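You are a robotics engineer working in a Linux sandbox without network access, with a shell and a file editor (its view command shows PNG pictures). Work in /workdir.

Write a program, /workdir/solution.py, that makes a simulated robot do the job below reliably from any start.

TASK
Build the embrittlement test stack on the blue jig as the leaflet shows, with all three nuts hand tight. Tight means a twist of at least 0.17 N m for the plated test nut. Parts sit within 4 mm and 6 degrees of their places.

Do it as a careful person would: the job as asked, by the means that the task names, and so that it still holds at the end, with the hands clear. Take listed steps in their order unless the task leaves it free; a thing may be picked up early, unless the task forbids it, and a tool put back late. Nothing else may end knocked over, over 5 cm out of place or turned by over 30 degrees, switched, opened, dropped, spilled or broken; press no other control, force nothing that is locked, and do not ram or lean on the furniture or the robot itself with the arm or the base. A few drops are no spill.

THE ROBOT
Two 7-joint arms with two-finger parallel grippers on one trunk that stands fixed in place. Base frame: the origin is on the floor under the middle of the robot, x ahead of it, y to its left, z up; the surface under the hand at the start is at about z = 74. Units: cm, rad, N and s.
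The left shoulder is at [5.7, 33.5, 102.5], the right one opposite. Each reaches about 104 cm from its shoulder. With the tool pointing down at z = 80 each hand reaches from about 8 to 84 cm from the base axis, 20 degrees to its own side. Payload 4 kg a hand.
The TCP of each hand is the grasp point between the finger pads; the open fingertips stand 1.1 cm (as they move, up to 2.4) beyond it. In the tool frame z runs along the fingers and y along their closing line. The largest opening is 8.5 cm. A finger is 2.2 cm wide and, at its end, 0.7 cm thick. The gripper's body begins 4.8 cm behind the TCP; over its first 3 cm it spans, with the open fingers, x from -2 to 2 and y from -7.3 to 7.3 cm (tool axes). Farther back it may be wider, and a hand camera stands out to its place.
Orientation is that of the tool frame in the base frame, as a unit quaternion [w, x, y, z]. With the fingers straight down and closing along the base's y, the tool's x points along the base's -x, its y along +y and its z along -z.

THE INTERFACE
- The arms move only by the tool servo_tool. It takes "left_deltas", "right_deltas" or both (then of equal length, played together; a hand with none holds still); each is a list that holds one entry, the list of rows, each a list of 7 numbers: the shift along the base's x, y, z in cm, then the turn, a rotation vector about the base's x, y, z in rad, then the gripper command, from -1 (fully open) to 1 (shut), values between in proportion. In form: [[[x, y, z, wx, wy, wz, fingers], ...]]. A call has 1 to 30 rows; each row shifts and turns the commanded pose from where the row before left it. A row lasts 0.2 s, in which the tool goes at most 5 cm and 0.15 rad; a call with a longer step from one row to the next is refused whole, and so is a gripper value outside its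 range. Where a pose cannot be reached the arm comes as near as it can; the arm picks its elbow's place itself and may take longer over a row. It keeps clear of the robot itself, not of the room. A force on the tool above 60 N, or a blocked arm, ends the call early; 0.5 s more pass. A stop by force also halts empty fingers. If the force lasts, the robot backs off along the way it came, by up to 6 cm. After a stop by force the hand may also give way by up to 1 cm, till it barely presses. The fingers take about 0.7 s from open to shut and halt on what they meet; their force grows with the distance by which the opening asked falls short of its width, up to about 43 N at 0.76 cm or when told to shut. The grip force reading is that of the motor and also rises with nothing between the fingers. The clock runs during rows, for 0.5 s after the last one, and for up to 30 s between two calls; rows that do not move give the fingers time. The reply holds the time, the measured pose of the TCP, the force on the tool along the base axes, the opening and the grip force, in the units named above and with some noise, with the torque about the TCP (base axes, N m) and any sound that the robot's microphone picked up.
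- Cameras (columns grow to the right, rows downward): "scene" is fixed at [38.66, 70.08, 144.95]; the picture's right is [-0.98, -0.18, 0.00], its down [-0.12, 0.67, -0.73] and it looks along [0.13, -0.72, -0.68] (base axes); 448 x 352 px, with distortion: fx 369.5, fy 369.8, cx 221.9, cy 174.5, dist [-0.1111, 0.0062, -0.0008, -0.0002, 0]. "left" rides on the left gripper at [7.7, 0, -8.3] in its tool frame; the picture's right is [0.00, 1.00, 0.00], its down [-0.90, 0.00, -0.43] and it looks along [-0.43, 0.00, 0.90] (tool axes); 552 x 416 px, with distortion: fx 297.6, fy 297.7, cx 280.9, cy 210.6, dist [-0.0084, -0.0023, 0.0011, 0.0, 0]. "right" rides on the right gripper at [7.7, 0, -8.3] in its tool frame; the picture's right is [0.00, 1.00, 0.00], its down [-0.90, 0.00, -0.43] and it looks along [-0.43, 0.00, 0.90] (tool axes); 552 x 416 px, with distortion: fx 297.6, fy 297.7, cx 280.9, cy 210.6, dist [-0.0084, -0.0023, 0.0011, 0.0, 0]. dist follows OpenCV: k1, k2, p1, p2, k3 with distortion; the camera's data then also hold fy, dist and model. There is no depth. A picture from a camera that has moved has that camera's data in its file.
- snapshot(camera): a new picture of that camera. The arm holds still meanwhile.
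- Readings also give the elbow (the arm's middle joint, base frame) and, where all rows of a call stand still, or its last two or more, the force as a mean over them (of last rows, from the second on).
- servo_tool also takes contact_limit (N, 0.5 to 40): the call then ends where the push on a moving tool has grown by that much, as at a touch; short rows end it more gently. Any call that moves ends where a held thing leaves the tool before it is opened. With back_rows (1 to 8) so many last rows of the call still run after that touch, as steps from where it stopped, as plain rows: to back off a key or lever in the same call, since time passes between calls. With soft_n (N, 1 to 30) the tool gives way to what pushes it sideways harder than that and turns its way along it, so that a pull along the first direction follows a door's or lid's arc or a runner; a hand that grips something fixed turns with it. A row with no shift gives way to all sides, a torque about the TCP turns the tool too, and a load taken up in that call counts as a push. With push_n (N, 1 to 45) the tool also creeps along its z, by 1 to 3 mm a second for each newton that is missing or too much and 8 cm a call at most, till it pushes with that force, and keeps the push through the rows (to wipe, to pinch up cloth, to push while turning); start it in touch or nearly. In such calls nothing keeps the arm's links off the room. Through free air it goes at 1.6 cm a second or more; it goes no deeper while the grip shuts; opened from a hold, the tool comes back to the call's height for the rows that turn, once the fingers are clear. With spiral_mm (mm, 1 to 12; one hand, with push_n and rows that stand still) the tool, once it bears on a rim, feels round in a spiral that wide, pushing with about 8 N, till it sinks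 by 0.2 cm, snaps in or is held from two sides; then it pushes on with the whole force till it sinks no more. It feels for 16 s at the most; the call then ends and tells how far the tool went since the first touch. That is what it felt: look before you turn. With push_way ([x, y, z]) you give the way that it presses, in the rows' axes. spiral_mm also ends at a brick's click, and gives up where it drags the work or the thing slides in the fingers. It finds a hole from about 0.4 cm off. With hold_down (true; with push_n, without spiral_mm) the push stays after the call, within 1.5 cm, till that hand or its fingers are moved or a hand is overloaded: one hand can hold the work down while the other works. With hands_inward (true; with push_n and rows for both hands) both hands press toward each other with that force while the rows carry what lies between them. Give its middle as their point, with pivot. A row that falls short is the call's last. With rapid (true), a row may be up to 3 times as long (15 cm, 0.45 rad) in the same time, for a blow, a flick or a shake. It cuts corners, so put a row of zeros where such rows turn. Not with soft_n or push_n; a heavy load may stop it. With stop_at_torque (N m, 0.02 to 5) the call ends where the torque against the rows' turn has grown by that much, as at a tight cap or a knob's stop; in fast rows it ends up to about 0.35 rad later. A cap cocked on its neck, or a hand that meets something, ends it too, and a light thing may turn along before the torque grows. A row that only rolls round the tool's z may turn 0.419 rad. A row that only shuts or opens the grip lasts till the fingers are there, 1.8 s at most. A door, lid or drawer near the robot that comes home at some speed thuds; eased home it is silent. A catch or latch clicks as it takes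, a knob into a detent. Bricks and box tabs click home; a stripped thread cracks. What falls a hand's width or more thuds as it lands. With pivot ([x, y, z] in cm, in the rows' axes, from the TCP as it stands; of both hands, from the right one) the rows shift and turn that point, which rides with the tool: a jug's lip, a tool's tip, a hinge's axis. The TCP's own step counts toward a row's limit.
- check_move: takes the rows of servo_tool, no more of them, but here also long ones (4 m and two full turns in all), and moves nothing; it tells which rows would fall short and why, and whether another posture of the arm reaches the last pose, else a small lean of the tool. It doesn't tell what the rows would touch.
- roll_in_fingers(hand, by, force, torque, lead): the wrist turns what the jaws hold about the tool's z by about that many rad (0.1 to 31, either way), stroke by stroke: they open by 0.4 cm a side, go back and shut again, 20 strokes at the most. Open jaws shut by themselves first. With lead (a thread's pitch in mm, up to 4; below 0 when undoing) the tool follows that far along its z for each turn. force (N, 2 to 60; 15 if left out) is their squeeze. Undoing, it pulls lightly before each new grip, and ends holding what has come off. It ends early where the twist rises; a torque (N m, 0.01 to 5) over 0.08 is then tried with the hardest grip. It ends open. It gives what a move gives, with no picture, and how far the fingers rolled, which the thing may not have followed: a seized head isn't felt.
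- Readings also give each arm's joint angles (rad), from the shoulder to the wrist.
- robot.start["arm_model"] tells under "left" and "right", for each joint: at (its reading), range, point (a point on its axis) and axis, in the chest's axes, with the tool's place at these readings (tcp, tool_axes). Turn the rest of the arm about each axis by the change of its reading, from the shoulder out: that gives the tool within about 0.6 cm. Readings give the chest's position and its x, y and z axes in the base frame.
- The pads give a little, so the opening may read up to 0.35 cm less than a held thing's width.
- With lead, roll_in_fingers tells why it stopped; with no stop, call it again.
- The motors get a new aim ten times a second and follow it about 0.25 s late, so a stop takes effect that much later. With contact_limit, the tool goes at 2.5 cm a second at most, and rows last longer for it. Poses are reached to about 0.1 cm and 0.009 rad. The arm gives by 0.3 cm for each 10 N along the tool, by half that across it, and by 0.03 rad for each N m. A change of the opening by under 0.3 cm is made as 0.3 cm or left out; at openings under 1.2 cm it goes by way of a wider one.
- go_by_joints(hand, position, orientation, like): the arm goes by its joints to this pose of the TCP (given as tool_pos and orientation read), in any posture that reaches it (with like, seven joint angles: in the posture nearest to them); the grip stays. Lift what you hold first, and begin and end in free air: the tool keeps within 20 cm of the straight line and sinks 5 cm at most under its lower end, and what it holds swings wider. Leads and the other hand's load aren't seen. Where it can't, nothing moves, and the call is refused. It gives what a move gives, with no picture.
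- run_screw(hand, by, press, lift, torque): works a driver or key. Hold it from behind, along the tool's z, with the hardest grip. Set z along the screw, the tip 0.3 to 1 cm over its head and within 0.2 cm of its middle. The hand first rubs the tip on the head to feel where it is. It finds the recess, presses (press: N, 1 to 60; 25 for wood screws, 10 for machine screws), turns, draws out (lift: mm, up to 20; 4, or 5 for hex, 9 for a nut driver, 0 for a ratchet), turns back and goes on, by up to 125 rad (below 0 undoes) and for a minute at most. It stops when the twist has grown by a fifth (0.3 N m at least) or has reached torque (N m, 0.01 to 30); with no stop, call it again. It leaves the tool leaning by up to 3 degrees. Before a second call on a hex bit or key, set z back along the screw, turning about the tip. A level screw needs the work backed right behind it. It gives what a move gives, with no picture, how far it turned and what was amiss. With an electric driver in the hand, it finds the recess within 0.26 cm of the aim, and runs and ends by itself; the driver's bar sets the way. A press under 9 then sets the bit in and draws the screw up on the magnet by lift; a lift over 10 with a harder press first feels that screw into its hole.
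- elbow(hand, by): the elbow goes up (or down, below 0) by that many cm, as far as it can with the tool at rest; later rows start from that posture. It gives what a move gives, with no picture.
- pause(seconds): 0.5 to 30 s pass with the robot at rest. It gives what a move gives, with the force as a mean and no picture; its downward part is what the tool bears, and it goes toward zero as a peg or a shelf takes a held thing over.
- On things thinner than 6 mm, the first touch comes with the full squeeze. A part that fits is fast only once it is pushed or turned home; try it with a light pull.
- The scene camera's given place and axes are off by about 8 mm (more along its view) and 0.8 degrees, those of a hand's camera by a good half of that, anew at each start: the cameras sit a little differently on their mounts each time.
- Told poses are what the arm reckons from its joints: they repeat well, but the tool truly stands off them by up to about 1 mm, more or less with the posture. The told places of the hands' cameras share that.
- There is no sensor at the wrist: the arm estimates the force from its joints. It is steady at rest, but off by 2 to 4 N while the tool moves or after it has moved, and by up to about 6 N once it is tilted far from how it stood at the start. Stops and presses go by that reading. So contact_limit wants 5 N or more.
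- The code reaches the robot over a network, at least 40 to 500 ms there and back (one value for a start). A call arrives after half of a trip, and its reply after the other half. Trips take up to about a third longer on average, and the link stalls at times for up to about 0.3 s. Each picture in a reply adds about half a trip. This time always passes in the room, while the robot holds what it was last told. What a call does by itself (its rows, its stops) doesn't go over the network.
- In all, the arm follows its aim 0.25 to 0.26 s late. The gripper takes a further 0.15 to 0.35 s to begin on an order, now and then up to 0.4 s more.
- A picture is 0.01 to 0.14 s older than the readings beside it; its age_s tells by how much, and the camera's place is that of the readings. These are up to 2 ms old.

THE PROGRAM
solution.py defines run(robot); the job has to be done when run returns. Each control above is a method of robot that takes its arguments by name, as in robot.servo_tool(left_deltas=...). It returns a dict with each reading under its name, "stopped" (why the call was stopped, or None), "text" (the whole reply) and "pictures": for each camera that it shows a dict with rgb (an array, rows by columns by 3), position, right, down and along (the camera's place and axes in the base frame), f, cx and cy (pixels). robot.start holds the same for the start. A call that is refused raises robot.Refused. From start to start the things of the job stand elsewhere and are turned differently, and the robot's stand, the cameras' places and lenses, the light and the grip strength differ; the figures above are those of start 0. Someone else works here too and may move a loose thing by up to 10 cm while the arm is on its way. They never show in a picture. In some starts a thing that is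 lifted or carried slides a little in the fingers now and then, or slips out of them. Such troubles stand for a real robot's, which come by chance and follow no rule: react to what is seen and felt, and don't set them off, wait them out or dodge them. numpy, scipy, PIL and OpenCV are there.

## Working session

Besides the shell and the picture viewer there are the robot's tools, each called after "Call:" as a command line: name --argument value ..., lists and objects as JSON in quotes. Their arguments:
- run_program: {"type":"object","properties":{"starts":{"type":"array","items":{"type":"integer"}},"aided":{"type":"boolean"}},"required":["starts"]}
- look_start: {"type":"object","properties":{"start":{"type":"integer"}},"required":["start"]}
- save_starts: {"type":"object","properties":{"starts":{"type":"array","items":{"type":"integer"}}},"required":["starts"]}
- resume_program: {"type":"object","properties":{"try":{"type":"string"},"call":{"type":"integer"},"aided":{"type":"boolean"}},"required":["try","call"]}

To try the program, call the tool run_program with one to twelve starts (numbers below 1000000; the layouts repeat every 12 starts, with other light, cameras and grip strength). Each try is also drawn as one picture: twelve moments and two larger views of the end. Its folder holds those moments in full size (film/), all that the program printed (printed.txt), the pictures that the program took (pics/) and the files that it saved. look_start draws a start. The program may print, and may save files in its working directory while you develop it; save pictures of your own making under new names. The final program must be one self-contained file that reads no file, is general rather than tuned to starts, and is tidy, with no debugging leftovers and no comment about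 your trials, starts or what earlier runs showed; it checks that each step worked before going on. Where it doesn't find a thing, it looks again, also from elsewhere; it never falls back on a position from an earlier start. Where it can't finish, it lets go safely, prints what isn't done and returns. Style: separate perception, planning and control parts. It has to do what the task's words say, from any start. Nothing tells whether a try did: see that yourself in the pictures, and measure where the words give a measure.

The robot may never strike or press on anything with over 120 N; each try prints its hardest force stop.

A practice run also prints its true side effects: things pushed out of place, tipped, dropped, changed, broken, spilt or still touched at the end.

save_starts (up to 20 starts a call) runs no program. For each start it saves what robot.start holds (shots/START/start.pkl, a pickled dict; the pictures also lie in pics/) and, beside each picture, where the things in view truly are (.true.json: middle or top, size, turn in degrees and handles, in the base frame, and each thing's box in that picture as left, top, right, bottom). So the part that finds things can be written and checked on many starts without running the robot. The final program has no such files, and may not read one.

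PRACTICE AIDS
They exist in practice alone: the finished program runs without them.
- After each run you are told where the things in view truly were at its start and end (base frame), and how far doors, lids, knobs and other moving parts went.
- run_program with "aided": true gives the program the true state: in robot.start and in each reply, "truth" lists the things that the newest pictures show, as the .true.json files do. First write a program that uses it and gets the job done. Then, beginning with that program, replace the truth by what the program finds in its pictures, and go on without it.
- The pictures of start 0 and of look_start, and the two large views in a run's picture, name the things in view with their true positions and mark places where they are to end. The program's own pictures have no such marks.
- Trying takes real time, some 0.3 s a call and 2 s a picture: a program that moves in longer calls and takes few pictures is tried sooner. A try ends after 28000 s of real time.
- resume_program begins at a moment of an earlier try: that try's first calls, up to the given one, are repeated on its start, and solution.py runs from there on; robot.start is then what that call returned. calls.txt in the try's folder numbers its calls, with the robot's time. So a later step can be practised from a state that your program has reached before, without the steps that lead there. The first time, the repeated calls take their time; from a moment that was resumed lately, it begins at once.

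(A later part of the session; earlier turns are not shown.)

View /workdir/v/a.png

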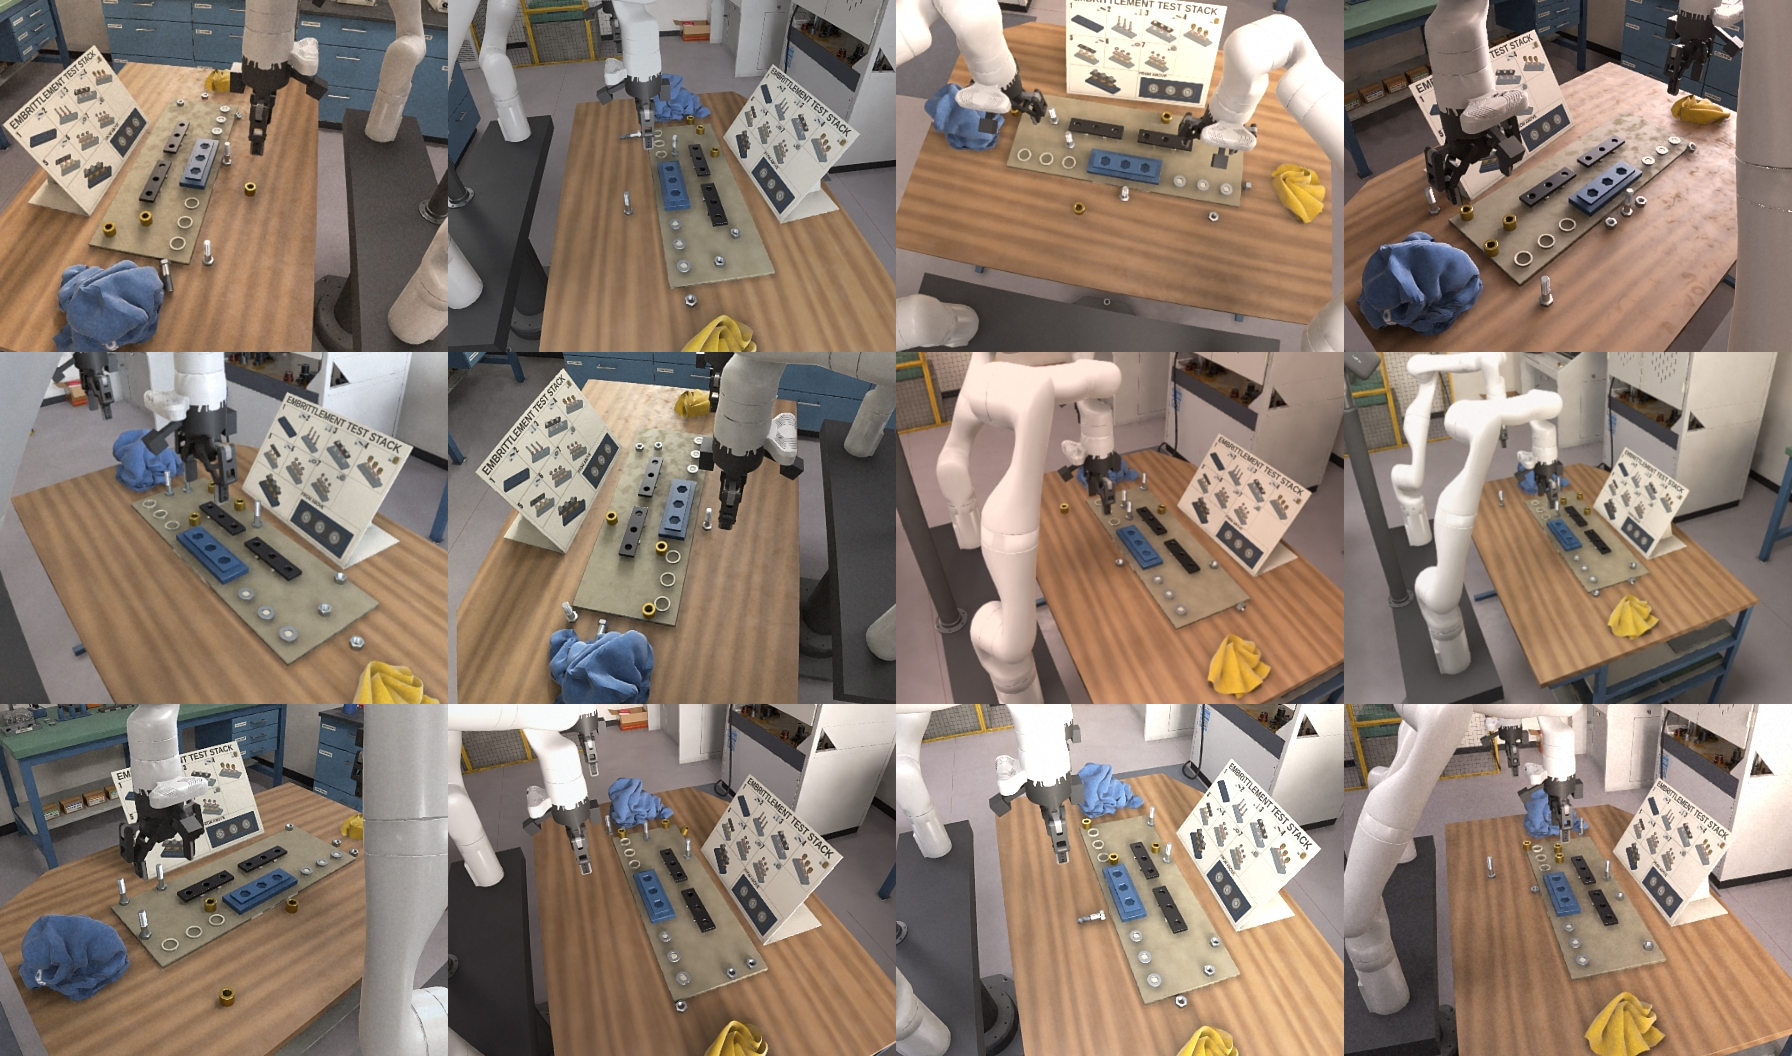

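View /workdir/v/b0.png

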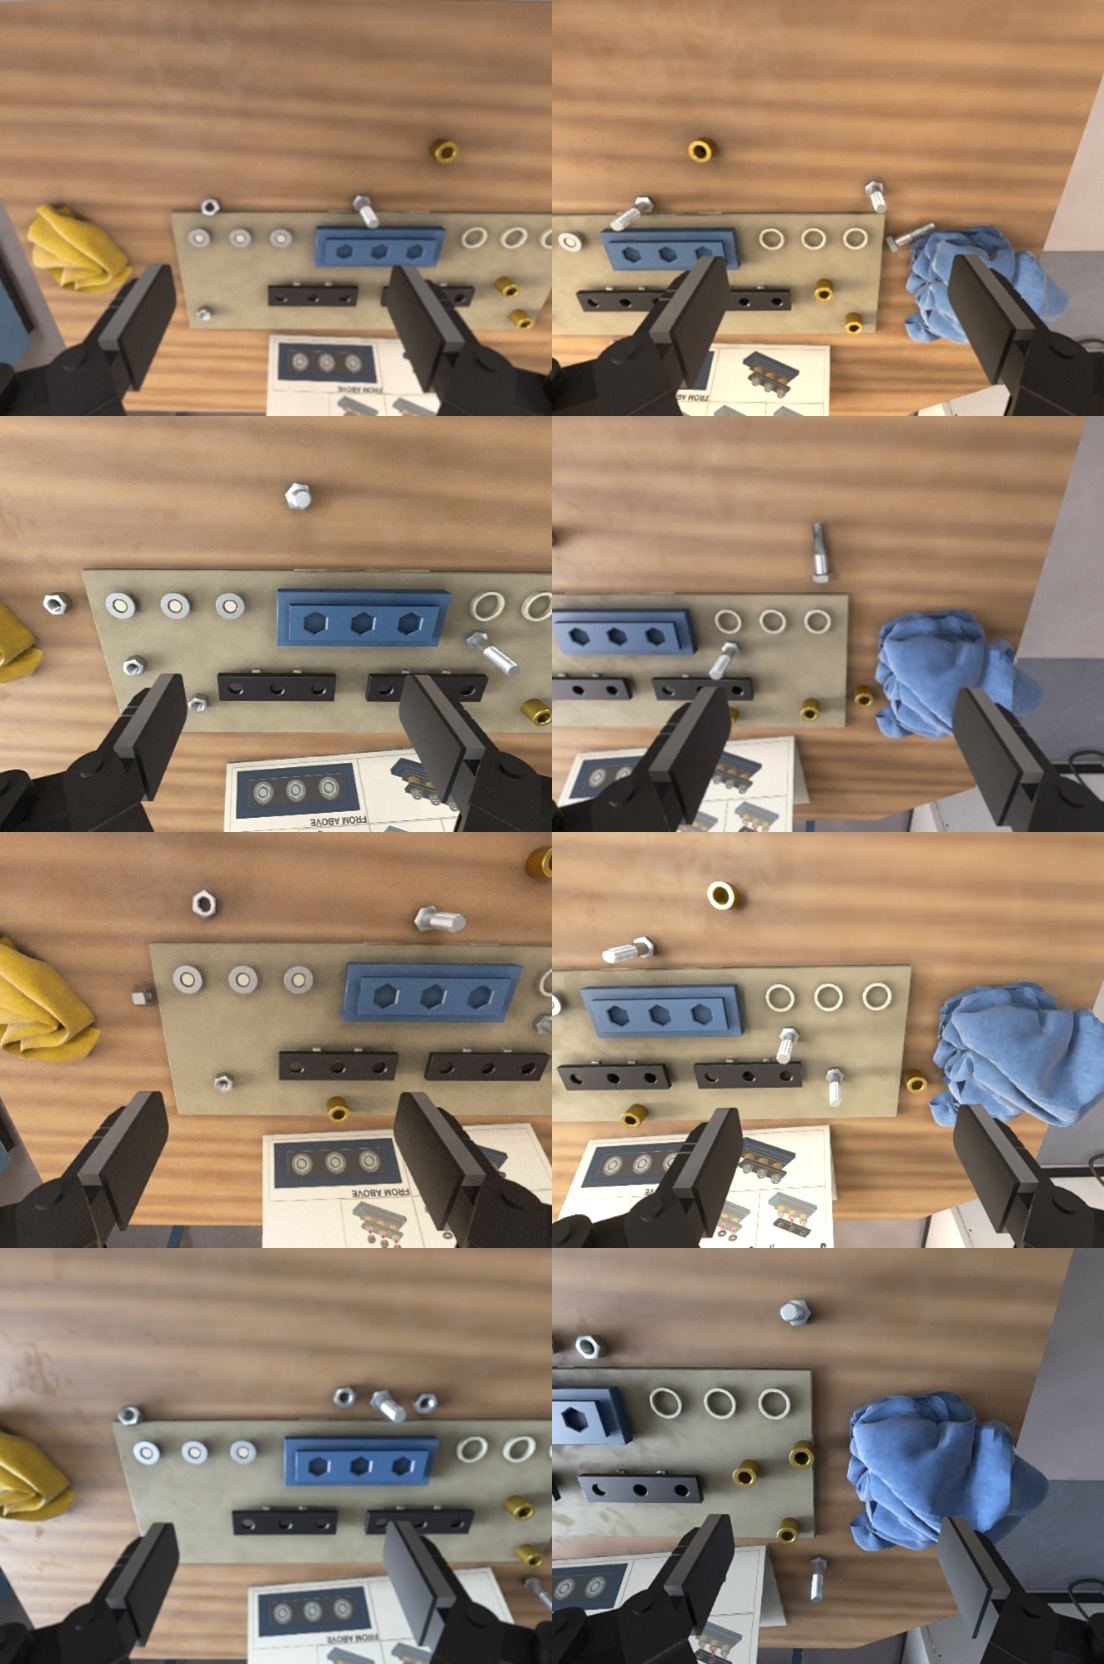

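View /workdir/v/b1.png

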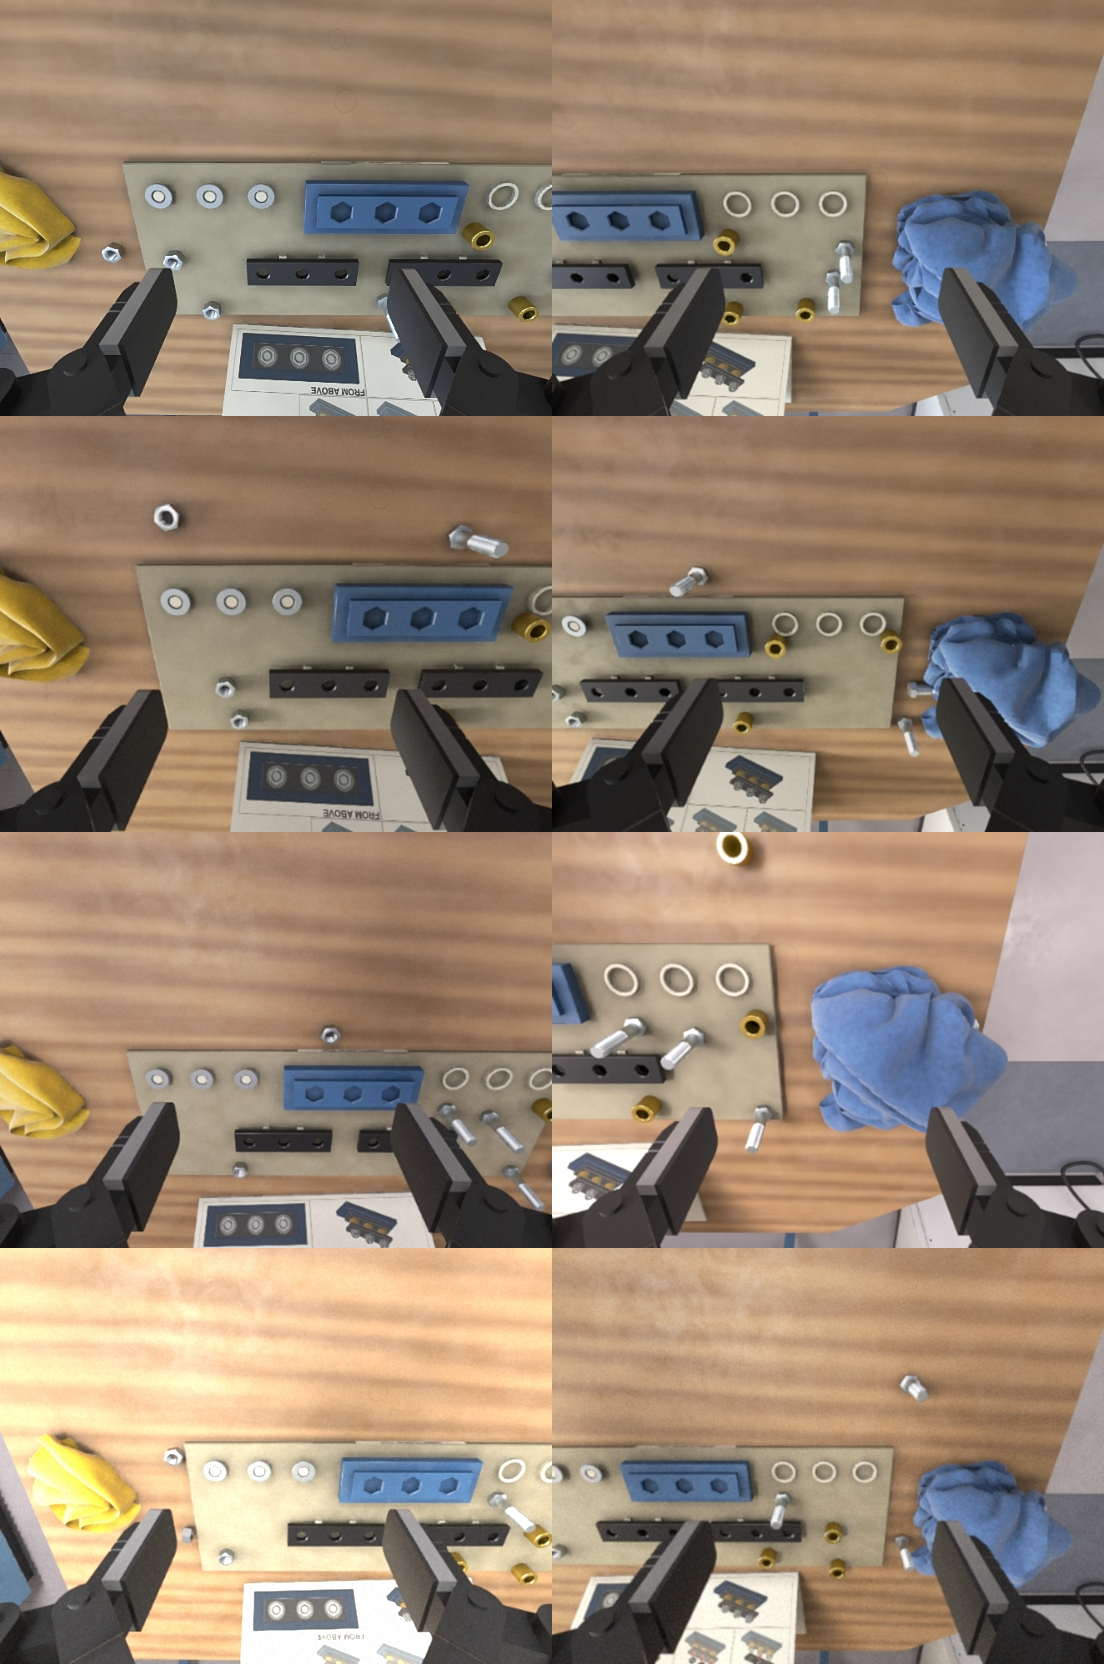

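View /workdir/v/b2.png

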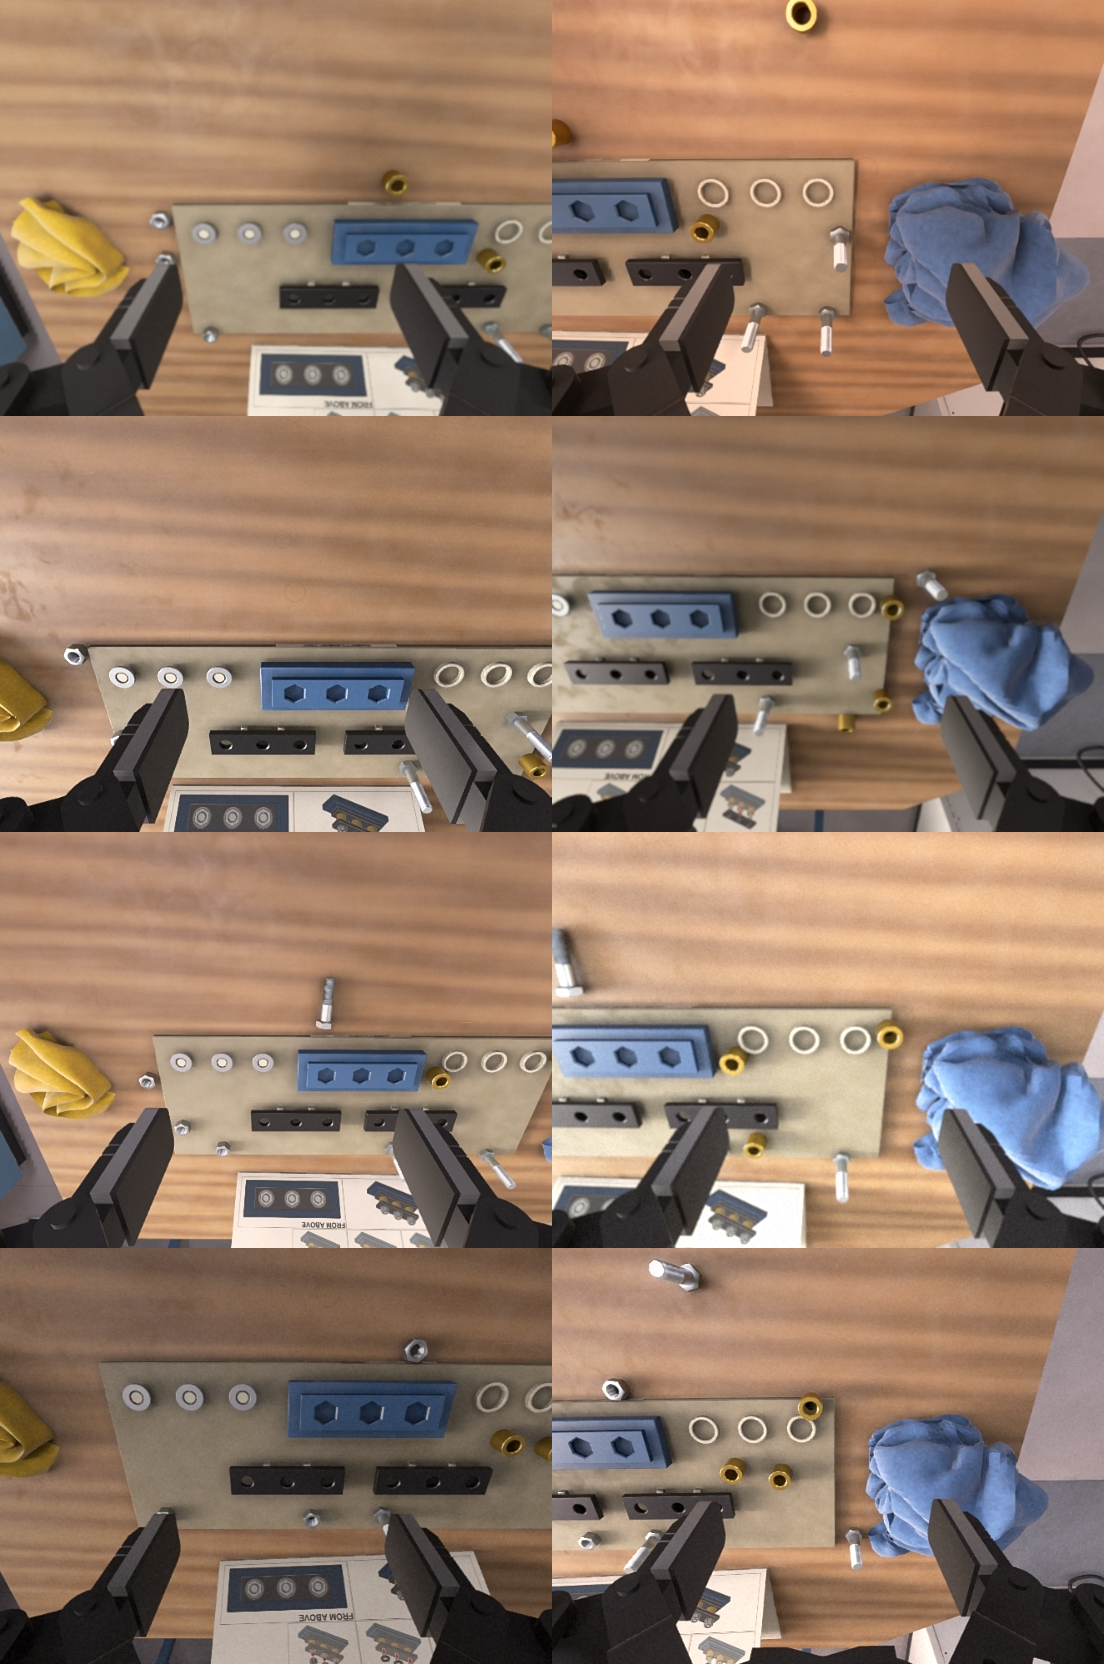

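Call:
save_starts --starts '[12,13,14,15,16,17,18,19,20,21,22,23,24,25,26,27,28,29,30,31]'

```text
shots/12: start.pkl, pics/000_scene.true.json, pics/000_right.true.json, pics/000_left.true.json
shots/13: start.pkl, pics/000_scene.true.json, pics/000_right.true.json, pics/000_left.true.json
shots/14: start.pkl, pics/000_scene.true.json, pics/000_right.true.json, pics/000_left.true.json
shots/15: start.pkl, pics/000_scene.true.json, pics/000_right.true.json, pics/000_left.true.json
shots/16: start.pkl, pics/000_scene.true.json, pics/000_right.true.json, pics/000_left.true.json
shots/17: start.pkl, pics/000_scene.true.json, pics/000_right.true.json, pics/000_left.true.json
shots/18: start.pkl, pics/000_scene.true.json, pics/000_right.true.json, pics/000_left.true.json
shots/19: start.pkl, pics/000_scene.true.json, pics/000_right.true.json, pics/000_left.true.json
shots/20: start.pkl, pics/000_scene.true.json, pics/000_right.true.json, pics/000_left.true.json
shots/21: start.pkl, pics/000_scene.true.json, pics/000_right.true.json, pics/000_left.true.json
shots/22: start.pkl, pics/000_scene.true.json, pics/000_right.true.json, pics/000_left.true.json
shots/23: start.pkl, pics/000_scene.true.json, pics/000_right.true.json, pics/000_left.true.json
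shots/24: start.pkl, pics/000_scene.true.json, pics/000_right.true.json, pics/000_left.true.json
shots/25: start.pkl, pics/000_scene.true.json, pics/000_right.true.json, pics/000_left.true.json
shots/26: start.pkl, pics/000_scene.true.json, pics/000_right.true.json, pics/000_left.true.json
shots/27: start.pkl, pics/000_scene.true.json, pics/000_right.true.json, pics/000_left.true.json
shots/28: start.pkl, pics/000_scene.true.json, pics/000_right.true.json, pics/000_left.true.json
shots/29: start.pkl, pics/000_scene.true.json, pics/000_right.true.json, pics/000_left.true.json
shots/30: start.pkl, pics/000_scene.true.json, pics/000_right.true.json, pics/000_left.true.json
shots/31: start.pkl, pics/000_scene.true.json, pics/000_right.true.json, pics/000_left.true.json
```

Call:
look_start --start 2

```text
t: 0.0
left_tool_pos: [49.23, 23.07, 105.94]
left_orientation: [0.0, -0.001, 1.0, 0.001]
left_contact_force: [0.0, 0.0, 0.0]
left_ft_torque: [0.0, 0.0, 0.0]
left_finger_gap: 8.53
left_grip_force: 0.1
left_joint angles: [-0.463, 0.576, -1.203, 1.396, 0.536, 1.524, 2.435]
left_elbow: [25.71, 43.79, 138.09]
right_tool_pos: [51.36, -17.73, 102.96]
right_orientation: [0.0, 0.0, 1.0, -0.001]
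right_contact_force: [0.0, 0.0, 0.0]
right_ft_torque: [0.0, 0.0, 0.0]
right_finger_gap: 8.53
right_grip_force: 0.1
right_joint angles: [-0.15, 0.543, -0.81, 1.351, 0.389, 1.41, 2.494]
right_elbow: [27.0, -36.9, 138.72]
chest position: [0.0, -0.02, 102.47]
chest axes: [[1.0, -0.0002, 0.0], [0.0002, 1.0, 0.0], [0.0, 0.0, 1.0]]
pictures: runs/003_start2/pics/000_scene.png, runs/003_start2/pics/000_right.png, runs/003_start2/pics/000_left.png
```

```bash
cd /workdir; python3 - <<'E'
import json,glob,cv2,numpy as np,pickle
for s in [0,12,24,5,17,29,7,19,31]:
    d={}
    for c in ['scene','left','right']:
        for t in json.load(open(f'shots/{s}/pics/000_{c}.true.json'))['things']:
            d[(t['name'],tuple(t['centre']))]=t
    st=pickle.load(open(f'shots/{s}/start.pkl','rb'))
    print('START',s, st['left_tool_pos'],st['right_tool_pos'],st['pictures']['scene']['position'],st['pictures']['left']['f'],st['pictures']['left']['cx'],st['chest position'])
    print([ (d[k]['centre'],d[k].get('yaw'),d[k].get('tilt')) for k in sorted(d) if 'test' in k[0] or 'jig' in k[0]])
E
```

```text
START 0 [41.4, 20.01, 107.31] [41.22, -20.41, 108.48] [ 38.66  70.08 144.95] 297.6 280.9 [-0.01, 0.01, 102.48]
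[([59.5, -5.0, 76.3], -90.0, 0), ([50.2, 26.0, 77.7], 162.0, 0), ([52.4, -8.1, 77.7], 179.0, 0), ([57.8, 32.2, 75.0], -63.0, 94), ([53.0, -31.4, 75.3], 103.0, 36), ([67.2, -42.1, 74.7], 68.0, 0), ([74.2, -34.5, 75.7], -150.0, 0)]
START 12 [40.26, 22.36, 109.83] [50.31, -20.57, 104.78] [-14.82 -78.67 226.36] 297.6 280.9 [-0.0, -0.01, 102.49]
[([59.5, -5.0, 76.3], -90.0, 0), ([50.2, 26.0, 77.7], 162.0, 0), ([52.4, -8.1, 77.7], 179.0, 0), ([57.8, 32.2, 75.0], -63.0, 94), ([53.0, -31.4, 75.3], 103.0, 36), ([67.2, -42.1, 74.7], 68.0, 0), ([74.2, -34.5, 75.7], -150.0, 0)]
START 24 [41.99, 18.73, 106.77] [48.67, -24.07, 101.36] [ 14.79  68.02 136.77] 297.6 280.9 [-0.0, -0.02, 102.5]
[([59.5, -5.0, 76.3], -90.0, 0), ([50.2, 26.0, 77.7], 162.0, 0), ([52.4, -8.1, 77.7], 179.0, 0), ([57.8, 32.2, 75.0], -63.0, 94), ([53.0, -31.4, 75.3], 103.0, 36), ([67.2, -42.1, 74.7], 68.0, 0), ([74.2, -34.5, 75.7], -150.0, 0)]
START 5 [47.01, 27.25, 107.34] [53.13, -11.43, 100.94] [ 48.09  68.6  155.1 ] 297.6 280.9 [-0.01, 0.0, 102.49]
[([59.5, 5.0, 76.3], -90.0, 0), ([50.9, 8.6, 77.7], -72.0, 0), ([70.2, 44.0, 75.3], -2.0, 88), ([77.9, 40.5, 77.7], -132.0, 0), ([48.8, -23.3, 74.7], -107.0, 0), ([70.4, -18.7, 75.7], -109.0, 0), ([76.1, -17.1, 75.7], 38.0, 0)]
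START 17 [46.73, 27.7, 109.08] [44.0, -13.28, 106.99] [ 28.54  67.64 149.  ] 297.6 280.9 [-0.01, 0.02, 102.47]
[([59.5, 5.0, 76.3], -90.0, 0), ([50.9, 8.6, 77.7], -72.0, 0), ([70.2, 44.0, 75.3], -2.0, 88), ([77.9, 40.5, 77.7], -132.0, 0), ([48.8, -23.3, 74.7], -107.0, 0), ([70.4, -18.7, 75.7], -109.0, 0), ([76.1, -17.1, 75.7], 38.0, 0)]
START 29 [46.03, 35.78, 108.4] [45.05, -9.23, 105.6] [ 47.88  83.6  136.7 ] 297.6 280.9 [0.0, -0.01, 102.48]
[([59.5, 5.0, 76.3], -90.0, 0), ([50.9, 8.6, 77.7], -72.0, 0), ([70.2, 44.0, 75.3], -2.0, 88), ([77.9, 40.5, 77.7], -132.0, 0), ([48.8, -23.3, 74.7], -107.0, 0), ([70.4, -18.7, 75.7], -109.0, 0), ([76.1, -17.1, 75.7], 38.0, 0)]
START 7 [43.07, 33.23, 109.74] [45.16, -8.98, 106.01] [   4.09 -117.06  174.42] 297.6 280.9 [0.01, -0.0, 102.49]
[([59.5, 10.0, 76.3], -90.0, 0), ([44.2, 44.4, 77.7], 120.0, 0), ([63.2, 25.0, 78.7], -117.0, 0), ([72.9, 46.0, 77.7], -32.0, 0), ([56.2, -24.6, 74.7], 11.0, 0), ([70.5, -24.4, 75.2], -7.0, 90), ([74.8, -18.2, 75.7], -90.0, 0)]
START 19 [52.23, 34.68, 105.36] [44.52, -11.48, 107.93] [ 36.46 -44.73 154.92] 297.6 280.9 [0.0, -0.01, 102.5]
[([59.5, 10.0, 76.3], -90.0, 0), ([44.2, 44.4, 77.7], 120.0, 0), ([63.2, 25.0, 78.7], -117.0, 0), ([72.9, 46.0, 77.7], -32.0, 0), ([56.2, -24.6, 74.7], 11.0, 0), ([70.5, -24.4, 75.2], -7.0, 90), ([74.8, -18.2, 75.7], -90.0, 0)]
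START 31 [47.61, 40.8, 107.84] [45.39, -7.68, 106.02] [  5.55  64.9  134.1 ] 297.6 280.9 [-0.01, -0.0, 102.48]
[([59.5, 10.0, 76.3], -90.0, 0), ([44.2, 44.4, 77.7], 120.0, 0), ([63.2, 25.0, 78.7], -117.0, 0), ([72.9, 46.0, 77.7], -32.0, 0), ([56.2, -24.6, 74.7], 11.0, 0), ([70.5, -24.4, 75.2], -7.0, 90), ([74.8, -18.2, 75.7], -90.0, 0)]
```

View /workdir/runs/003_start2/pics/000_scene.png

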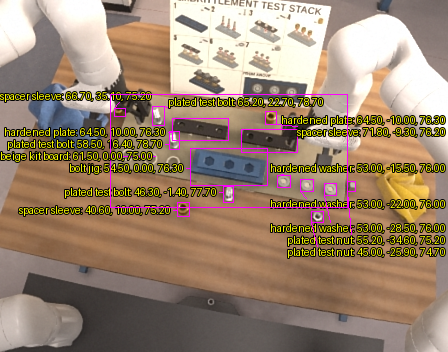

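```bash
mkdir -p /workdir/dev; cd /workdir; cat > dev/base.py <<'E'
import time, pickle
import numpy as np
from scipy.spatial.transform import Rotation as Rot

DOWN = np.array([[-1.,0,0],[0,1,0],[0,0,-1]])
def rot(v): return Rot.from_rotvec(v).as_matrix()
def rvec(R): return Rot.from_matrix(R).as_rotvec()
def quat_R(q): return Rot.from_quat([q[1],q[2],q[3],q[0]]).as_matrix()
def unit(v): v=np.asarray(v,float); return v/np.linalg.norm(v)
CAM_P=np.array([7.7,0,-8.3])
def down(yaw=0,pitch=0):
    return rot([0,0,np.radians(yaw)])@rot([0,-np.radians(pitch),0])@DOWN
class Arm:
    def __init__(s,robot,side):
        s.robot=robot; s.side=side; s.grip=-1; s.take(robot.start)
    def take(s,r):
        s.r=r; s.p=np.array(r[s.side+'_tool_pos'],float); s.R=quat_R(r[s.side+'_orientation'])
        s.gap=r[s.side+'_finger_gap']; s.F=np.array(r[s.side+'_contact_force']); s.q=np.array(r[s.side+'_joint angles'])
        return r
    def rows(s,rows,**k):
        t=time.time()
        r=s.take(s.robot.servo_tool(**{s.side+'_deltas':[[[float(x) for x in row] for row in rows]]},**k))
        print(f"t={r['t']:.1f} {s.side} n={len(rows)} {k} p={s.p} gap={s.gap} F={s.F} T={r[s.side+'_ft_torque']} gf={r[s.side+'_grip_force']} stop={r['stopped']} pics={list(r.get('pictures',{}))} real={time.time()-t:.1f}")
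        return r
    def move(s,p,R=None,step=4.,**k):
        R=s.R if R is None else R
        d=np.array(p,float)-s.p; w=rvec(R@s.R.T)
        n=max(1,int(np.ceil(max(np.linalg.norm(d)/step,np.linalg.norm(w)/0.14))))
        rows=[list(d/n)+list(w/n)+[s.grip]]*n
        for i in range(0,n,30): r=s.rows(rows[i:i+30],**k)
        print('   err',np.round(s.p-p,3),np.round(rvec(s.R@R.T),4),s.q)
        return r
    def look(s,target,dist,yaw=0,pitch=0):
        R=down(yaw,pitch); along=R@unit([-.43,0,.9031])
        s.move(np.array(target)-along*dist-R@CAM_P,R)
        return s.snap()
    def snap(s):
        t=time.time(); r=s.robot.snapshot(camera=s.side); print('snap',r['t'],round(time.time()-t,1), r.get(s.side+'_tool_pos')); return r
E
cat > dev/e1.py <<'E'
def run(robot):
    import os,sys
    print(os.getcwd(), [m for m in dir(robot) if not m.startswith('_')])
    L=Arm(robot,'left'); R=Arm(robot,'right')
    R.move([40,-35,108],down())
    r=L.look([83,2,88],34,0,30)
    print(r['text']); print(r.keys())
    for y in (11,-7):
        L.look([86,y,94],20,0,30)
        L.look([80,y,83],20,0,25)
    L.look([54.5,0,77],20,0,0)
    L.look([54.5,0,77],18,0,-25)
    L.look([64.5,10,77],20,0,-10)
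    L.look([58.5,16.4,78],20,0,0)
    r=L.look([40.6,10,75],18,0,0)
    print(L.r['text'])
    L.move([40,35,108],down())
    R.look([53,-22,76],18,0,0)
    R.look([55.2,-34.6,75],18,0,0)
    R.look([45,-25.9,75],18,0,0)
    r=robot.check_move(right_deltas=[[[60,0,0,0,0,0,-1]]]); print(r)
E
cat dev/base.py dev/e1.py > solution.py
```

```text
(no output)
```

Call:
run_program --starts '[2]' --aided true

```text
start 2: the program crashed; ended at 5 s after 3 calls; force stops 0; side effects: none; picture: runs/004_start2/film.png
truly, at the start (base frame, cm): hardened plate middle [64.5, 10.0, 76.3], turned -90.0 degrees; hardened plate middle [64.5, -10.0, 76.3], turned -90.0 degrees; plated test bolt middle [65.2, 22.7, 78.7], turned -109.0 degrees; spacer sleeve middle [40.6, 10.0, 75.2], turned 177.0 degrees; hardened washer middle [53.0, -15.5, 76.0], turned -90.0 degrees; plated test bolt middle [58.5, 16.4, 78.7], turned -119.0 degrees; spacer sleeve middle [66.7, 35.1, 75.2], turned 28.0 degrees; hardened washer middle [53.0, -22.0, 76.0], turned -90.0 degrees; plated test bolt middle [46.3, -1.4, 77.7], turned 71.0 degrees; spacer sleeve middle [71.8, -9.3, 76.2], turned -105.0 degrees; hardened washer middle [53.0, -28.5, 76.0], turned -90.0 degrees; plated test nut middle [67.5, -25.4, 75.7], turned 80.0 degrees; plated test nut middle [55.2, -34.6, 75.2], turned 2.0 degrees; plated test nut middle [45.0, -25.9, 74.7], turned -35.0 degrees; bolt jig middle [54.5, 0.0, 76.3], turned -90.0 degrees; beige kit board middle [61.5, 0.0, 75.0], turned -90.0 degrees
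truly, at the end (base frame, cm): hardened plate middle [64.5, 10.0, 76.3], turned -90.0 degrees; hardened plate middle [64.5, -10.0, 76.3], turned -90.0 degrees; plated test bolt middle [65.2, 22.7, 78.7], turned -109.0 degrees; spacer sleeve middle [40.6, 10.0, 75.2], turned 177.0 degrees; hardened washer middle [53.0, -15.5, 76.0], turned -90.0 degrees; plated test bolt middle [58.5, 16.4, 78.7], turned -119.0 degrees; spacer sleeve middle [66.7, 35.1, 75.2], turned 28.0 degrees; hardened washer middle [53.0, -22.0, 76.0], turned -90.0 degrees; plated test bolt middle [46.3, -1.4, 77.7], turned 71.0 degrees; spacer sleeve middle [71.8, -9.3, 76.2], turned -105.0 degrees; hardened washer middle [53.0, -28.5, 76.0], turned -90.0 degrees; plated test nut middle [67.5, -25.4, 75.7], turned 80.0 degrees; plated test nut middle [55.2, -34.6, 75.2], turned 2.0 degrees; plated test nut middle [45.0, -25.9, 74.7], turned -35.0 degrees; embrittlement test stack leaflet middle [86.7, 1.2, 87.3], turned -86.0 degrees; beige kit board middle [61.5, 0.0, 75.0], turned -90.0 degrees
/workdir/runs/004_start2 ['Refused', 'start']
t=1.9 right n=6 {} p=[ 40.   -35.03 108.02] gap=8.53 F=[1.8 0.8 1.1] T=[-0.17, 0.28, -0.19] gf=0.0 stop=None pics=[] real=1.4
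   err [ 0.   -0.03  0.02] [ 0.002 -0.002 -0.002] [-0.892  0.152 -0.951  1.651  0.124  1.401  3.067]
t=4.2 left n=7 {} p=[ 65.76   2.   103.91] gap=8.53 F=[1.1 0.4 2.4] T=[-0.24, 0.52, -0.06] gf=0.1 stop=None pics=[] real=1.6
   err [-0.051  0.    -0.029] [ 0.001  -0.0003 -0.0039] [ 0.182  0.745 -0.904  1.178  1.035  1.203  2.032]
Traceback (most recent call last):
  File "solution.py", line 44, in run
    r=L.look([83,2,88],34,0,30)
  File "solution.py", line 36, in look
    return s.snap()
           ~~~~~~^^
  File "solution.py", line 38, in snap
    t=time.time(); r=s.robot.snapshot(camera=s.side); print('snap',r['t'],round(time.time()-t,1), r.get(s.side+'_tool_pos')); return r
                                                                   ~^^^^^
KeyError: 't'
```

```bash
cd /workdir; ls -R runs/004_start2 | head -40; cat runs/004_start2/calls.txt; sed -i "s/print('snap',r\['t'\],round(time.time()-t,1), r.get(s.side+'_tool_pos'))/print('snap',round(time.time()-t,1))/" dev/base.py; cat dev/base.py dev/e1.py > solution.py
```

```text
runs/004_start2:
calls.txt
film
film.png
pics
printed.txt
solution.py

runs/004_start2/film:
00_0s.png
01_0s.png
02_0s.png
03_0s.png
04_0s.png
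05_0s.png
06_5s.png
07_5s.png
08_5s.png
09_5s.png
10_5s.png
11_5s.png

runs/004_start2/pics:
000_left.json
000_left.png
000_right.json
000_right.png
000_scene.json
000_scene.png
003_left.json
003_left.png
1 1.9 s servo_tool
2 4.2 s servo_tool
3 4.4 s snapshot
```

Call:
run_program --starts '[2]' --aided true

```text
start 2: the program ran to its end; ended at 37 s after 29 calls; force stops 0; side effects: none; picture: runs/005_start2/film.png
truly, at the start (base frame, cm): hardened plate middle [64.5, 10.0, 76.3], turned -90.0 degrees; hardened plate middle [64.5, -10.0, 76.3], turned -90.0 degrees; plated test bolt middle [65.2, 22.7, 78.7], turned -109.0 degrees; spacer sleeve middle [40.6, 10.0, 75.2], turned 177.0 degrees; hardened washer middle [53.0, -15.5, 76.0], turned -90.0 degrees; plated test bolt middle [58.5, 16.4, 78.7], turned -119.0 degrees; spacer sleeve middle [66.7, 35.1, 75.2], turned 28.0 degrees; hardened washer middle [53.0, -22.0, 76.0], turned -90.0 degrees; plated test bolt middle [46.3, -1.4, 77.7], turned 71.0 degrees; spacer sleeve middle [71.8, -9.3, 76.2], turned -105.0 degrees; hardened washer middle [53.0, -28.5, 76.0], turned -90.0 degrees; plated test nut middle [67.5, -25.4, 75.7], turned 80.0 degrees; plated test nut middle [55.2, -34.6, 75.2], turned 2.0 degrees; plated test nut middle [45.0, -25.9, 74.7], turned -35.0 degrees; bolt jig middle [54.5, 0.0, 76.3], turned -90.0 degrees; beige kit board middle [61.5, 0.0, 75.0], turned -90.0 degrees
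truly, at the end (base frame, cm): hardened plate middle [64.5, 10.0, 76.3], turned -90.0 degrees; hardened plate middle [64.5, -10.0, 76.3], turned -90.0 degrees; plated test bolt middle [65.2, 22.7, 78.7], turned -109.0 degrees; spacer sleeve middle [40.6, 10.0, 75.2], turned 177.0 degrees; hardened washer middle [53.0, -15.5, 76.0], turned -90.0 degrees; plated test bolt middle [58.5, 16.4, 78.7], turned -119.0 degrees; spacer sleeve middle [66.7, 35.1, 75.2], turned 28.0 degrees; hardened washer middle [53.0, -22.0, 76.0], turned -90.0 degrees; plated test bolt middle [46.3, -1.4, 77.7], turned 71.0 degrees; spacer sleeve middle [71.8, -9.3, 76.2], turned -105.0 degrees; hardened washer middle [53.0, -28.5, 76.0], turned -90.0 degrees; plated test nut middle [67.5, -25.4, 75.7], turned 80.0 degrees; plated test nut middle [55.2, -34.6, 75.2], turned 2.0 degrees; plated test nut middle [45.0, -25.9, 74.7], turned -35.0 degrees; yellow duster middle [56.7, -48.9, 75.8], its own corners [[60.4, -41.7, 74.1], [64.5, -53.1, 74.1], [59.3, -56.4, 75.6], [48.5, -49.9, 74.1]], 23% lying open; bolt jig middle [54.5, 0.0, 76.3], turned -90.0 degrees
 1: joint 4, 7 at its end (1 is at the shoulder); short by 26.8 cm and 0.0 rad; no clear posture reaches the last pose from here)', 'truth': [{'name': 'hardened plate', 'centre': [64.5, 10.0, 76.3], 'size': [15.6, 4.0, 1.0], 'yaw': -90.0, 'tilt': 0, 'foot_top_z': [75.8, 76.8]}, {'name': 'hardened plate', 'centre': [64.5, -10.0, 76.3], 'size': [15.6, 4.0, 1.0], 'yaw': -90.0, 'tilt': 0, 'foot_top_z': [75.8, 76.8]}, {'name': 'plated test bolt', 'centre': [65.2, 22.7, 78.7], 'size': [2.4, 2.8, 7.5], 'yaw': -109.0, 'tilt': 0, 'foot_top_z': [75.0, 82.5]}, {'name': 'spacer sleeve', 'centre': [40.6, 10.0, 75.2], 'size': [2.8, 2.8, 2.5], 'yaw':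 177.0, 'tilt': 0, 'foot_top_z': [74.0, 76.5]}, {'name': 'hardened washer', 'centre': [53.0, -15.5, 76.0], 'size': [3.1, 3.1, 0.4], 'yaw': -90.0, 'tilt': 0, 'foot_top_z': [75.8, 76.2]}, {'name': 'plated test bolt', 'centre': [58.5, 16.4, 78.7], 'size': [2.4, 2.8, 7.5], 'yaw': -119.0, 'tilt': 0, 'foot_top_z': [75.0, 82.5]}, {'name': 'spacer sleeve', 'centre': [66.7, 35.1, 75.2], 'size': [2.8, 2.8, 2.5], 'yaw': 28.0, 'tilt': 0, 'foot_top_z': [74.0, 76.5]}, {'name': 'hardened washer', 'centre': [53.0, -22.0, 76.0], 'size': [3.1, 3.1, 0.4], 'yaw': -90.0, 'tilt': 0, 'foot_top_z': [75.8, 76.2]}, {'name': 'plated test bolt', 'centre': [46.3, -1.4, 77.7], 'size': [2.4, 2.8, 7.5], 'yaw': 71.0, 'tilt': 0, 'foot_top_z': [74.0, 81.5]}, {'name': 'spacer sleeve', 'centre': [71.8, -9.3, 76.2], 'size': [2.8, 2.8, 2.5], 'yaw': -105.0, 'tilt': 0, 'foot_top_z': [75.0, 77.5]}, {'name': 'hardened washer', 'centre': [53.0, -28.5, 76.0], 'size': [3.1, 3.1, 0.4], 'yaw': -90.0, 'tilt': 0, 'foot_top_z': [75.8, 76.2]}, {'name': 'plated test nut', 'centre': [67.5, -25.4, 75.7], 'size': [2.4, 2.8, 1.5], 'yaw': 80.0, 'tilt': 0, 'foot_top_z': [75.0, 76.5]}, {'name': 'plated test nut', 'centre': [55.2, -34.6, 75.2], 'size': [2.4, 2.8, 1.5], 'yaw': 2.0, 'tilt': 90, 'foot_top_z': [73.4, 77.0]}, {'name': 'plated test nut', 'centre': [45.0, -25.9, 74.7], 'size': [2.4, 2.8, 1.5], 'yaw': -35.0, 'tilt': 0, 'foot_top_z': [74.0, 75.5]}, {'name': 'yellow duster', 'centre': [56.7, -48.9, 75.8], 'corners': [[64.5, -53.1, 74.1], [60.4, -41.7, 74.1], [46.8, -50.7, 76.8], [51.6, -56.8, 74.4]], 'top_z': 79.0, 'own_corners': [[60.4, -41.7, 74.1], [64.5, -53.1, 74.1], [59.3, -56.4, 75.6], [48.5, -49.9, 74.1]], 'lies_open': 0.23}, {'name': 'bolt jig', 'centre': [54.5, 0.0, 76.3], 'size': [20.0, 7.0, 2.6], 'yaw': -90.0, 'tilt':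 0, 'foot_top_z': [75.0, 77.6]}], 'pictures': {}}
```

```bash
cd /workdir; cut -c1-420 runs/005_start2/printed.txt | head -90; ls runs/005_start2/pics; python3 - <<'E'
import cv2,glob,numpy as np
f=sorted(glob.glob('runs/005_start2/pics/*.png'))[3:]
ims=[cv2.imread(x) for x in f]
a=[cv2.rotate(i,cv2.ROTATE_180) for i in ims[:5]]
cv2.imwrite('v/a.png',cv2.resize(a[0],None,fx=2.5,fy=2.5,interpolation=cv2.INTER_CUBIC))
cv2.imwrite('v/b.png',cv2.resize(np.vstack([np.hstack([a[1],a[3]]),np.hstack([a[2],a[4]])]),None,fx=1.6,fy=1.6,interpolation=cv2.INTER_CUBIC))
b=ims[5:]+[ims[0]*0]
cv2.imwrite('v/c.png',np.vstack([np.hstack(b[i*3:i*3+3]) for i in range(3)]))
E
```

```text
/workdir/runs/005_start2 ['Refused', 'start']
t=1.9 right n=6 {} p=[ 40.   -35.03 108.02] gap=8.53 F=[1.8 0.8 1.1] T=[-0.17, 0.28, -0.19] gf=0.0 stop=None pics=[] real=1.3
   err [ 0.   -0.03  0.02] [ 0.002 -0.002 -0.002] [-0.892  0.152 -0.951  1.651  0.124  1.401  3.067]
t=4.2 left n=7 {} p=[ 65.76   2.   103.91] gap=8.53 F=[1.1 0.4 2.4] T=[-0.24, 0.52, -0.06] gf=0.1 stop=None pics=[] real=1.6
   err [-0.051  0.    -0.029] [ 0.001  -0.0003 -0.0039] [ 0.182  0.745 -0.904  1.178  1.035  1.203  2.032]
snap 1.0
taken
dict_keys(['stopped', 'text', 'taken', 'truth', 'pictures'])
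t=6.6 left n=5 {} p=[ 80.4   11.02 102.  ] gap=8.53 F=[ 2.3 -0.9  1.7] T=[0.03, 0.62, -0.05] gf=0.0 stop=None pics=[] real=1.5
   err [ 0.056  0.02  -0.001] [ 0.0033 -0.0047  0.003 ] [ 0.098  0.965 -0.871  0.759  1.018  1.21   2.431]
snap 0.9
t=8.3 left n=3 {} p=[75.05 10.98 91.56] gap=8.53 F=[2.6 2.1 1.1] T=[-0.37, 0.48, -0.17] gf=0.0 stop=None pics=[] real=1.0
   err [-0.012 -0.02   0.096] [-0.0024 -0.0012  0.0015] [ 0.017  0.979 -0.864  1.101  1.056  1.049  2.22 ]
snap 0.8
t=11.2 left n=6 {} p=[ 79.43  -4.24 100.25] gap=8.53 F=[2.5 0.2 2.4] T=[-0.14, 0.8, 0.03] gf=0.2 stop=None pics=[] real=1.8
   err [-0.914  2.76  -1.751] [-0.0039  0.0162 -0.001 ] [ 0.557  1.227 -0.782  0.04   1.044  1.456  2.583]
snap 0.7
t=13.0 left n=3 {} p=[75.05 -6.95 91.49] gap=8.53 F=[2.1 2.  0.9] T=[-0.42, 0.53, -0.05] gf=0.1 stop=None pics=[] real=1.2
   err [-0.012  0.05   0.026] [-0.0024 -0.0032  0.0015] [ 0.45   1.182 -0.827  0.538  1.082  1.285  2.255]
snap 0.9
t=15.4 left n=6 {} p=[ 5.368e+01 -2.000e-02  8.673e+01] gap=8.53 F=[2.9 1.4 0.4] T=[-0.34, 0.41, 0.0] gf=0.0 stop=None pics=[] real=1.5
   err [ 0.078 -0.02  -0.028] [0.004 0.002 0.   ] [ 0.178  1.009 -0.984  1.223  0.817  1.312  2.019]
snap 0.8
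t=17.8 left n=4 {} p=[5.784e+01 6.000e-02 8.427e+01] gap=8.53 F=[ 0.2 -0.4  2.1] T=[-0.02, -0.11, -0.1] gf=0.0 stop=None pics=[] real=1.5
   err [0.014 0.06  0.047] [-0.0054 -0.0007  0.0033] [ 0.436  1.424 -0.948  0.105  0.696  2.025  2.553]
snap 0.7
t=19.7 left n=4 {} p=[65.33  9.94 86.76] gap=8.53 F=[ 0.1 -0.5  0.9] T=[-0.09, 0.04, -0.23] gf=0.2 stop=None pics=[] real=1.2
   err [ 0.02  -0.06  -0.005] [ 0.0015 -0.0003 -0.0062] [ 0.148  1.218 -0.918  0.579  0.745  1.693  2.543]
snap 0.8
t=22.4 left n=3 {} p=[57.55 16.29 87.59] gap=8.53 F=[2.1 0.7 2.3] T=[-0.12, 0.34, -0.09] gf=0.1 stop=None pics=[] real=1.7
   err [-0.052 -0.11  -0.168] [0.    0.004 0.006] [-0.178  0.937 -1.007  1.377  0.796  1.258  2.257]
snap 0.7
t=25.3 left n=5 {} p=[40.57 10.04 83.01] gap=8.53 F=[ 0.3  0.2 -0.2] T=[-0.16, 0.07, 0.01] gf=0.1 stop=None pics=[] real=1.9
   err [0.008 0.04  0.058] [ 0.002  0.002 -0.006] [-0.044  0.799 -0.995  1.894  0.841  0.939  1.784]
snap 0.9
t: 25.3
left_tool_pos: [40.57, 10.04, 83.01]
left_orientation: [-0.001, 0.003, 1.0, 0.001]
left_contact_force: [0.3, 0.2, -0.2]
left_ft_torque: [-0.16, 0.07, 0.01]
left_finger_gap: 8.53
left_grip_force: 0.1
left_joint angles: [-0.044, 0.799, -0.995, 1.894, 0.841, 0.939, 1.784]
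left_elbow: [35.69, 35.12, 132.22]
right_tool_pos: [40.03, -34.99, 108.03]
right_orientation: [-0.001, 0.0, 1.0, 0.0]
right_contact_force: [0.6, 0.3, -0.8]
right_ft_torque: [-0.15, 0.02, -0.08]
right_finger_gap: 8.53
right_grip_force: 0.1
right_joint angles: [-0.883, 0.157, -0.949, 1.648, 0.129, 1.405, 3.06]
right_elbow: [9.22, -38.2, 144.11]
left joints allow a turn about the tool's z of: [1.571, -6.283]
chest position: [0.0, -0.02, 102.47]
chest axes: [[1.0, 0.0, 0.0], [0.0, 1.0, 0.0], [0.0, 0.0, 1.0]]
t=28.2 left n=9 {} p=[ 40.01  35.03 108.12] gap=8.53 F=[-0.3 -0.2  2.2] T=[0.05, 0.07, -0.12] gf=0.0 stop=None pics=[] real=1.9
   err [0.01 0.03 0.12] [-0.006 -0.008  0.002] [-1.155  0.503 -1.655  1.649  0.501  1.532  2.613]
t=31.3 right n=8 {} p=[ 53.05 -22.08  83.99] gap=8.53 F=[0.5 0.9 0.3] T=[-0.02, -0.01, -0.15] gf=0.2 stop=None pics=[] real=2.1
   err [ 0.088 -0.08   0.038] [0. 0. 0.] [-0.197  0.763 -0.698  1.655  0.581  0.942  2.424]
snap 0.9
t=33.2 right n=4 {} p=[ 55.09 -34.52  82.95] gap=8.53 F=[1.6 1.5 0.1] T=[-0.31, 0.23, -0.14] gf=0.0 stop=None pics=[] real=1.3
   err [-0.072  0.08  -0.002] [0.004 0.002 0.   ] [-0.456  0.801 -0.707  1.632  0.609  0.942  2.672]
snap 0.9
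t=35.9 right n=4 {} p=[ 45.06 -25.86  82.9 ] gap=8.53 F=[ 2.5 -0.3  0.1] T=[0.14, 0.41, 0.02] gf=0.1 stop=None pics=[] real=1.8
   err [ 0.098  0.04  -0.052] [-0.002  0.     0.   ] [-0.314  0.646 -0.716  1.96   0.607  0.763  2.382]
snap 0.7
{'stopped': None, 'text': 'right hand would fall short: row 1 (row 1: joint 4, 7 at its end (1 is at the shoulder); short by 26.8 cm and 0.0 rad; no clear posture reaches the last pose from here)', 'right hand would fall short': 'row 1 (row 1: joint 4, 7 at its end (1 is at the shoulder); short by 26.8 cm and 0.0 rad; no clear posture reaches the last pose from here)', 'truth': [{'name': 'hardened plate', 'centre': [
000_left.json
000_left.png
000_right.json
000_right.png
000_scene.json
000_scene.png
003_left.json
003_left.png
006_left.json
006_left.png
008_left.json
008_left.png
010_left.json
010_left.png
013_left.json
013_left.png
015_left.json
015_left.png
017_left.json
017_left.png
020_left.json
020_left.png
022_left.json
022_left.png
025_left.json
025_left.png
029_right.json
029_right.png
031_right.json
031_right.png
033_right.json
033_right.png
```

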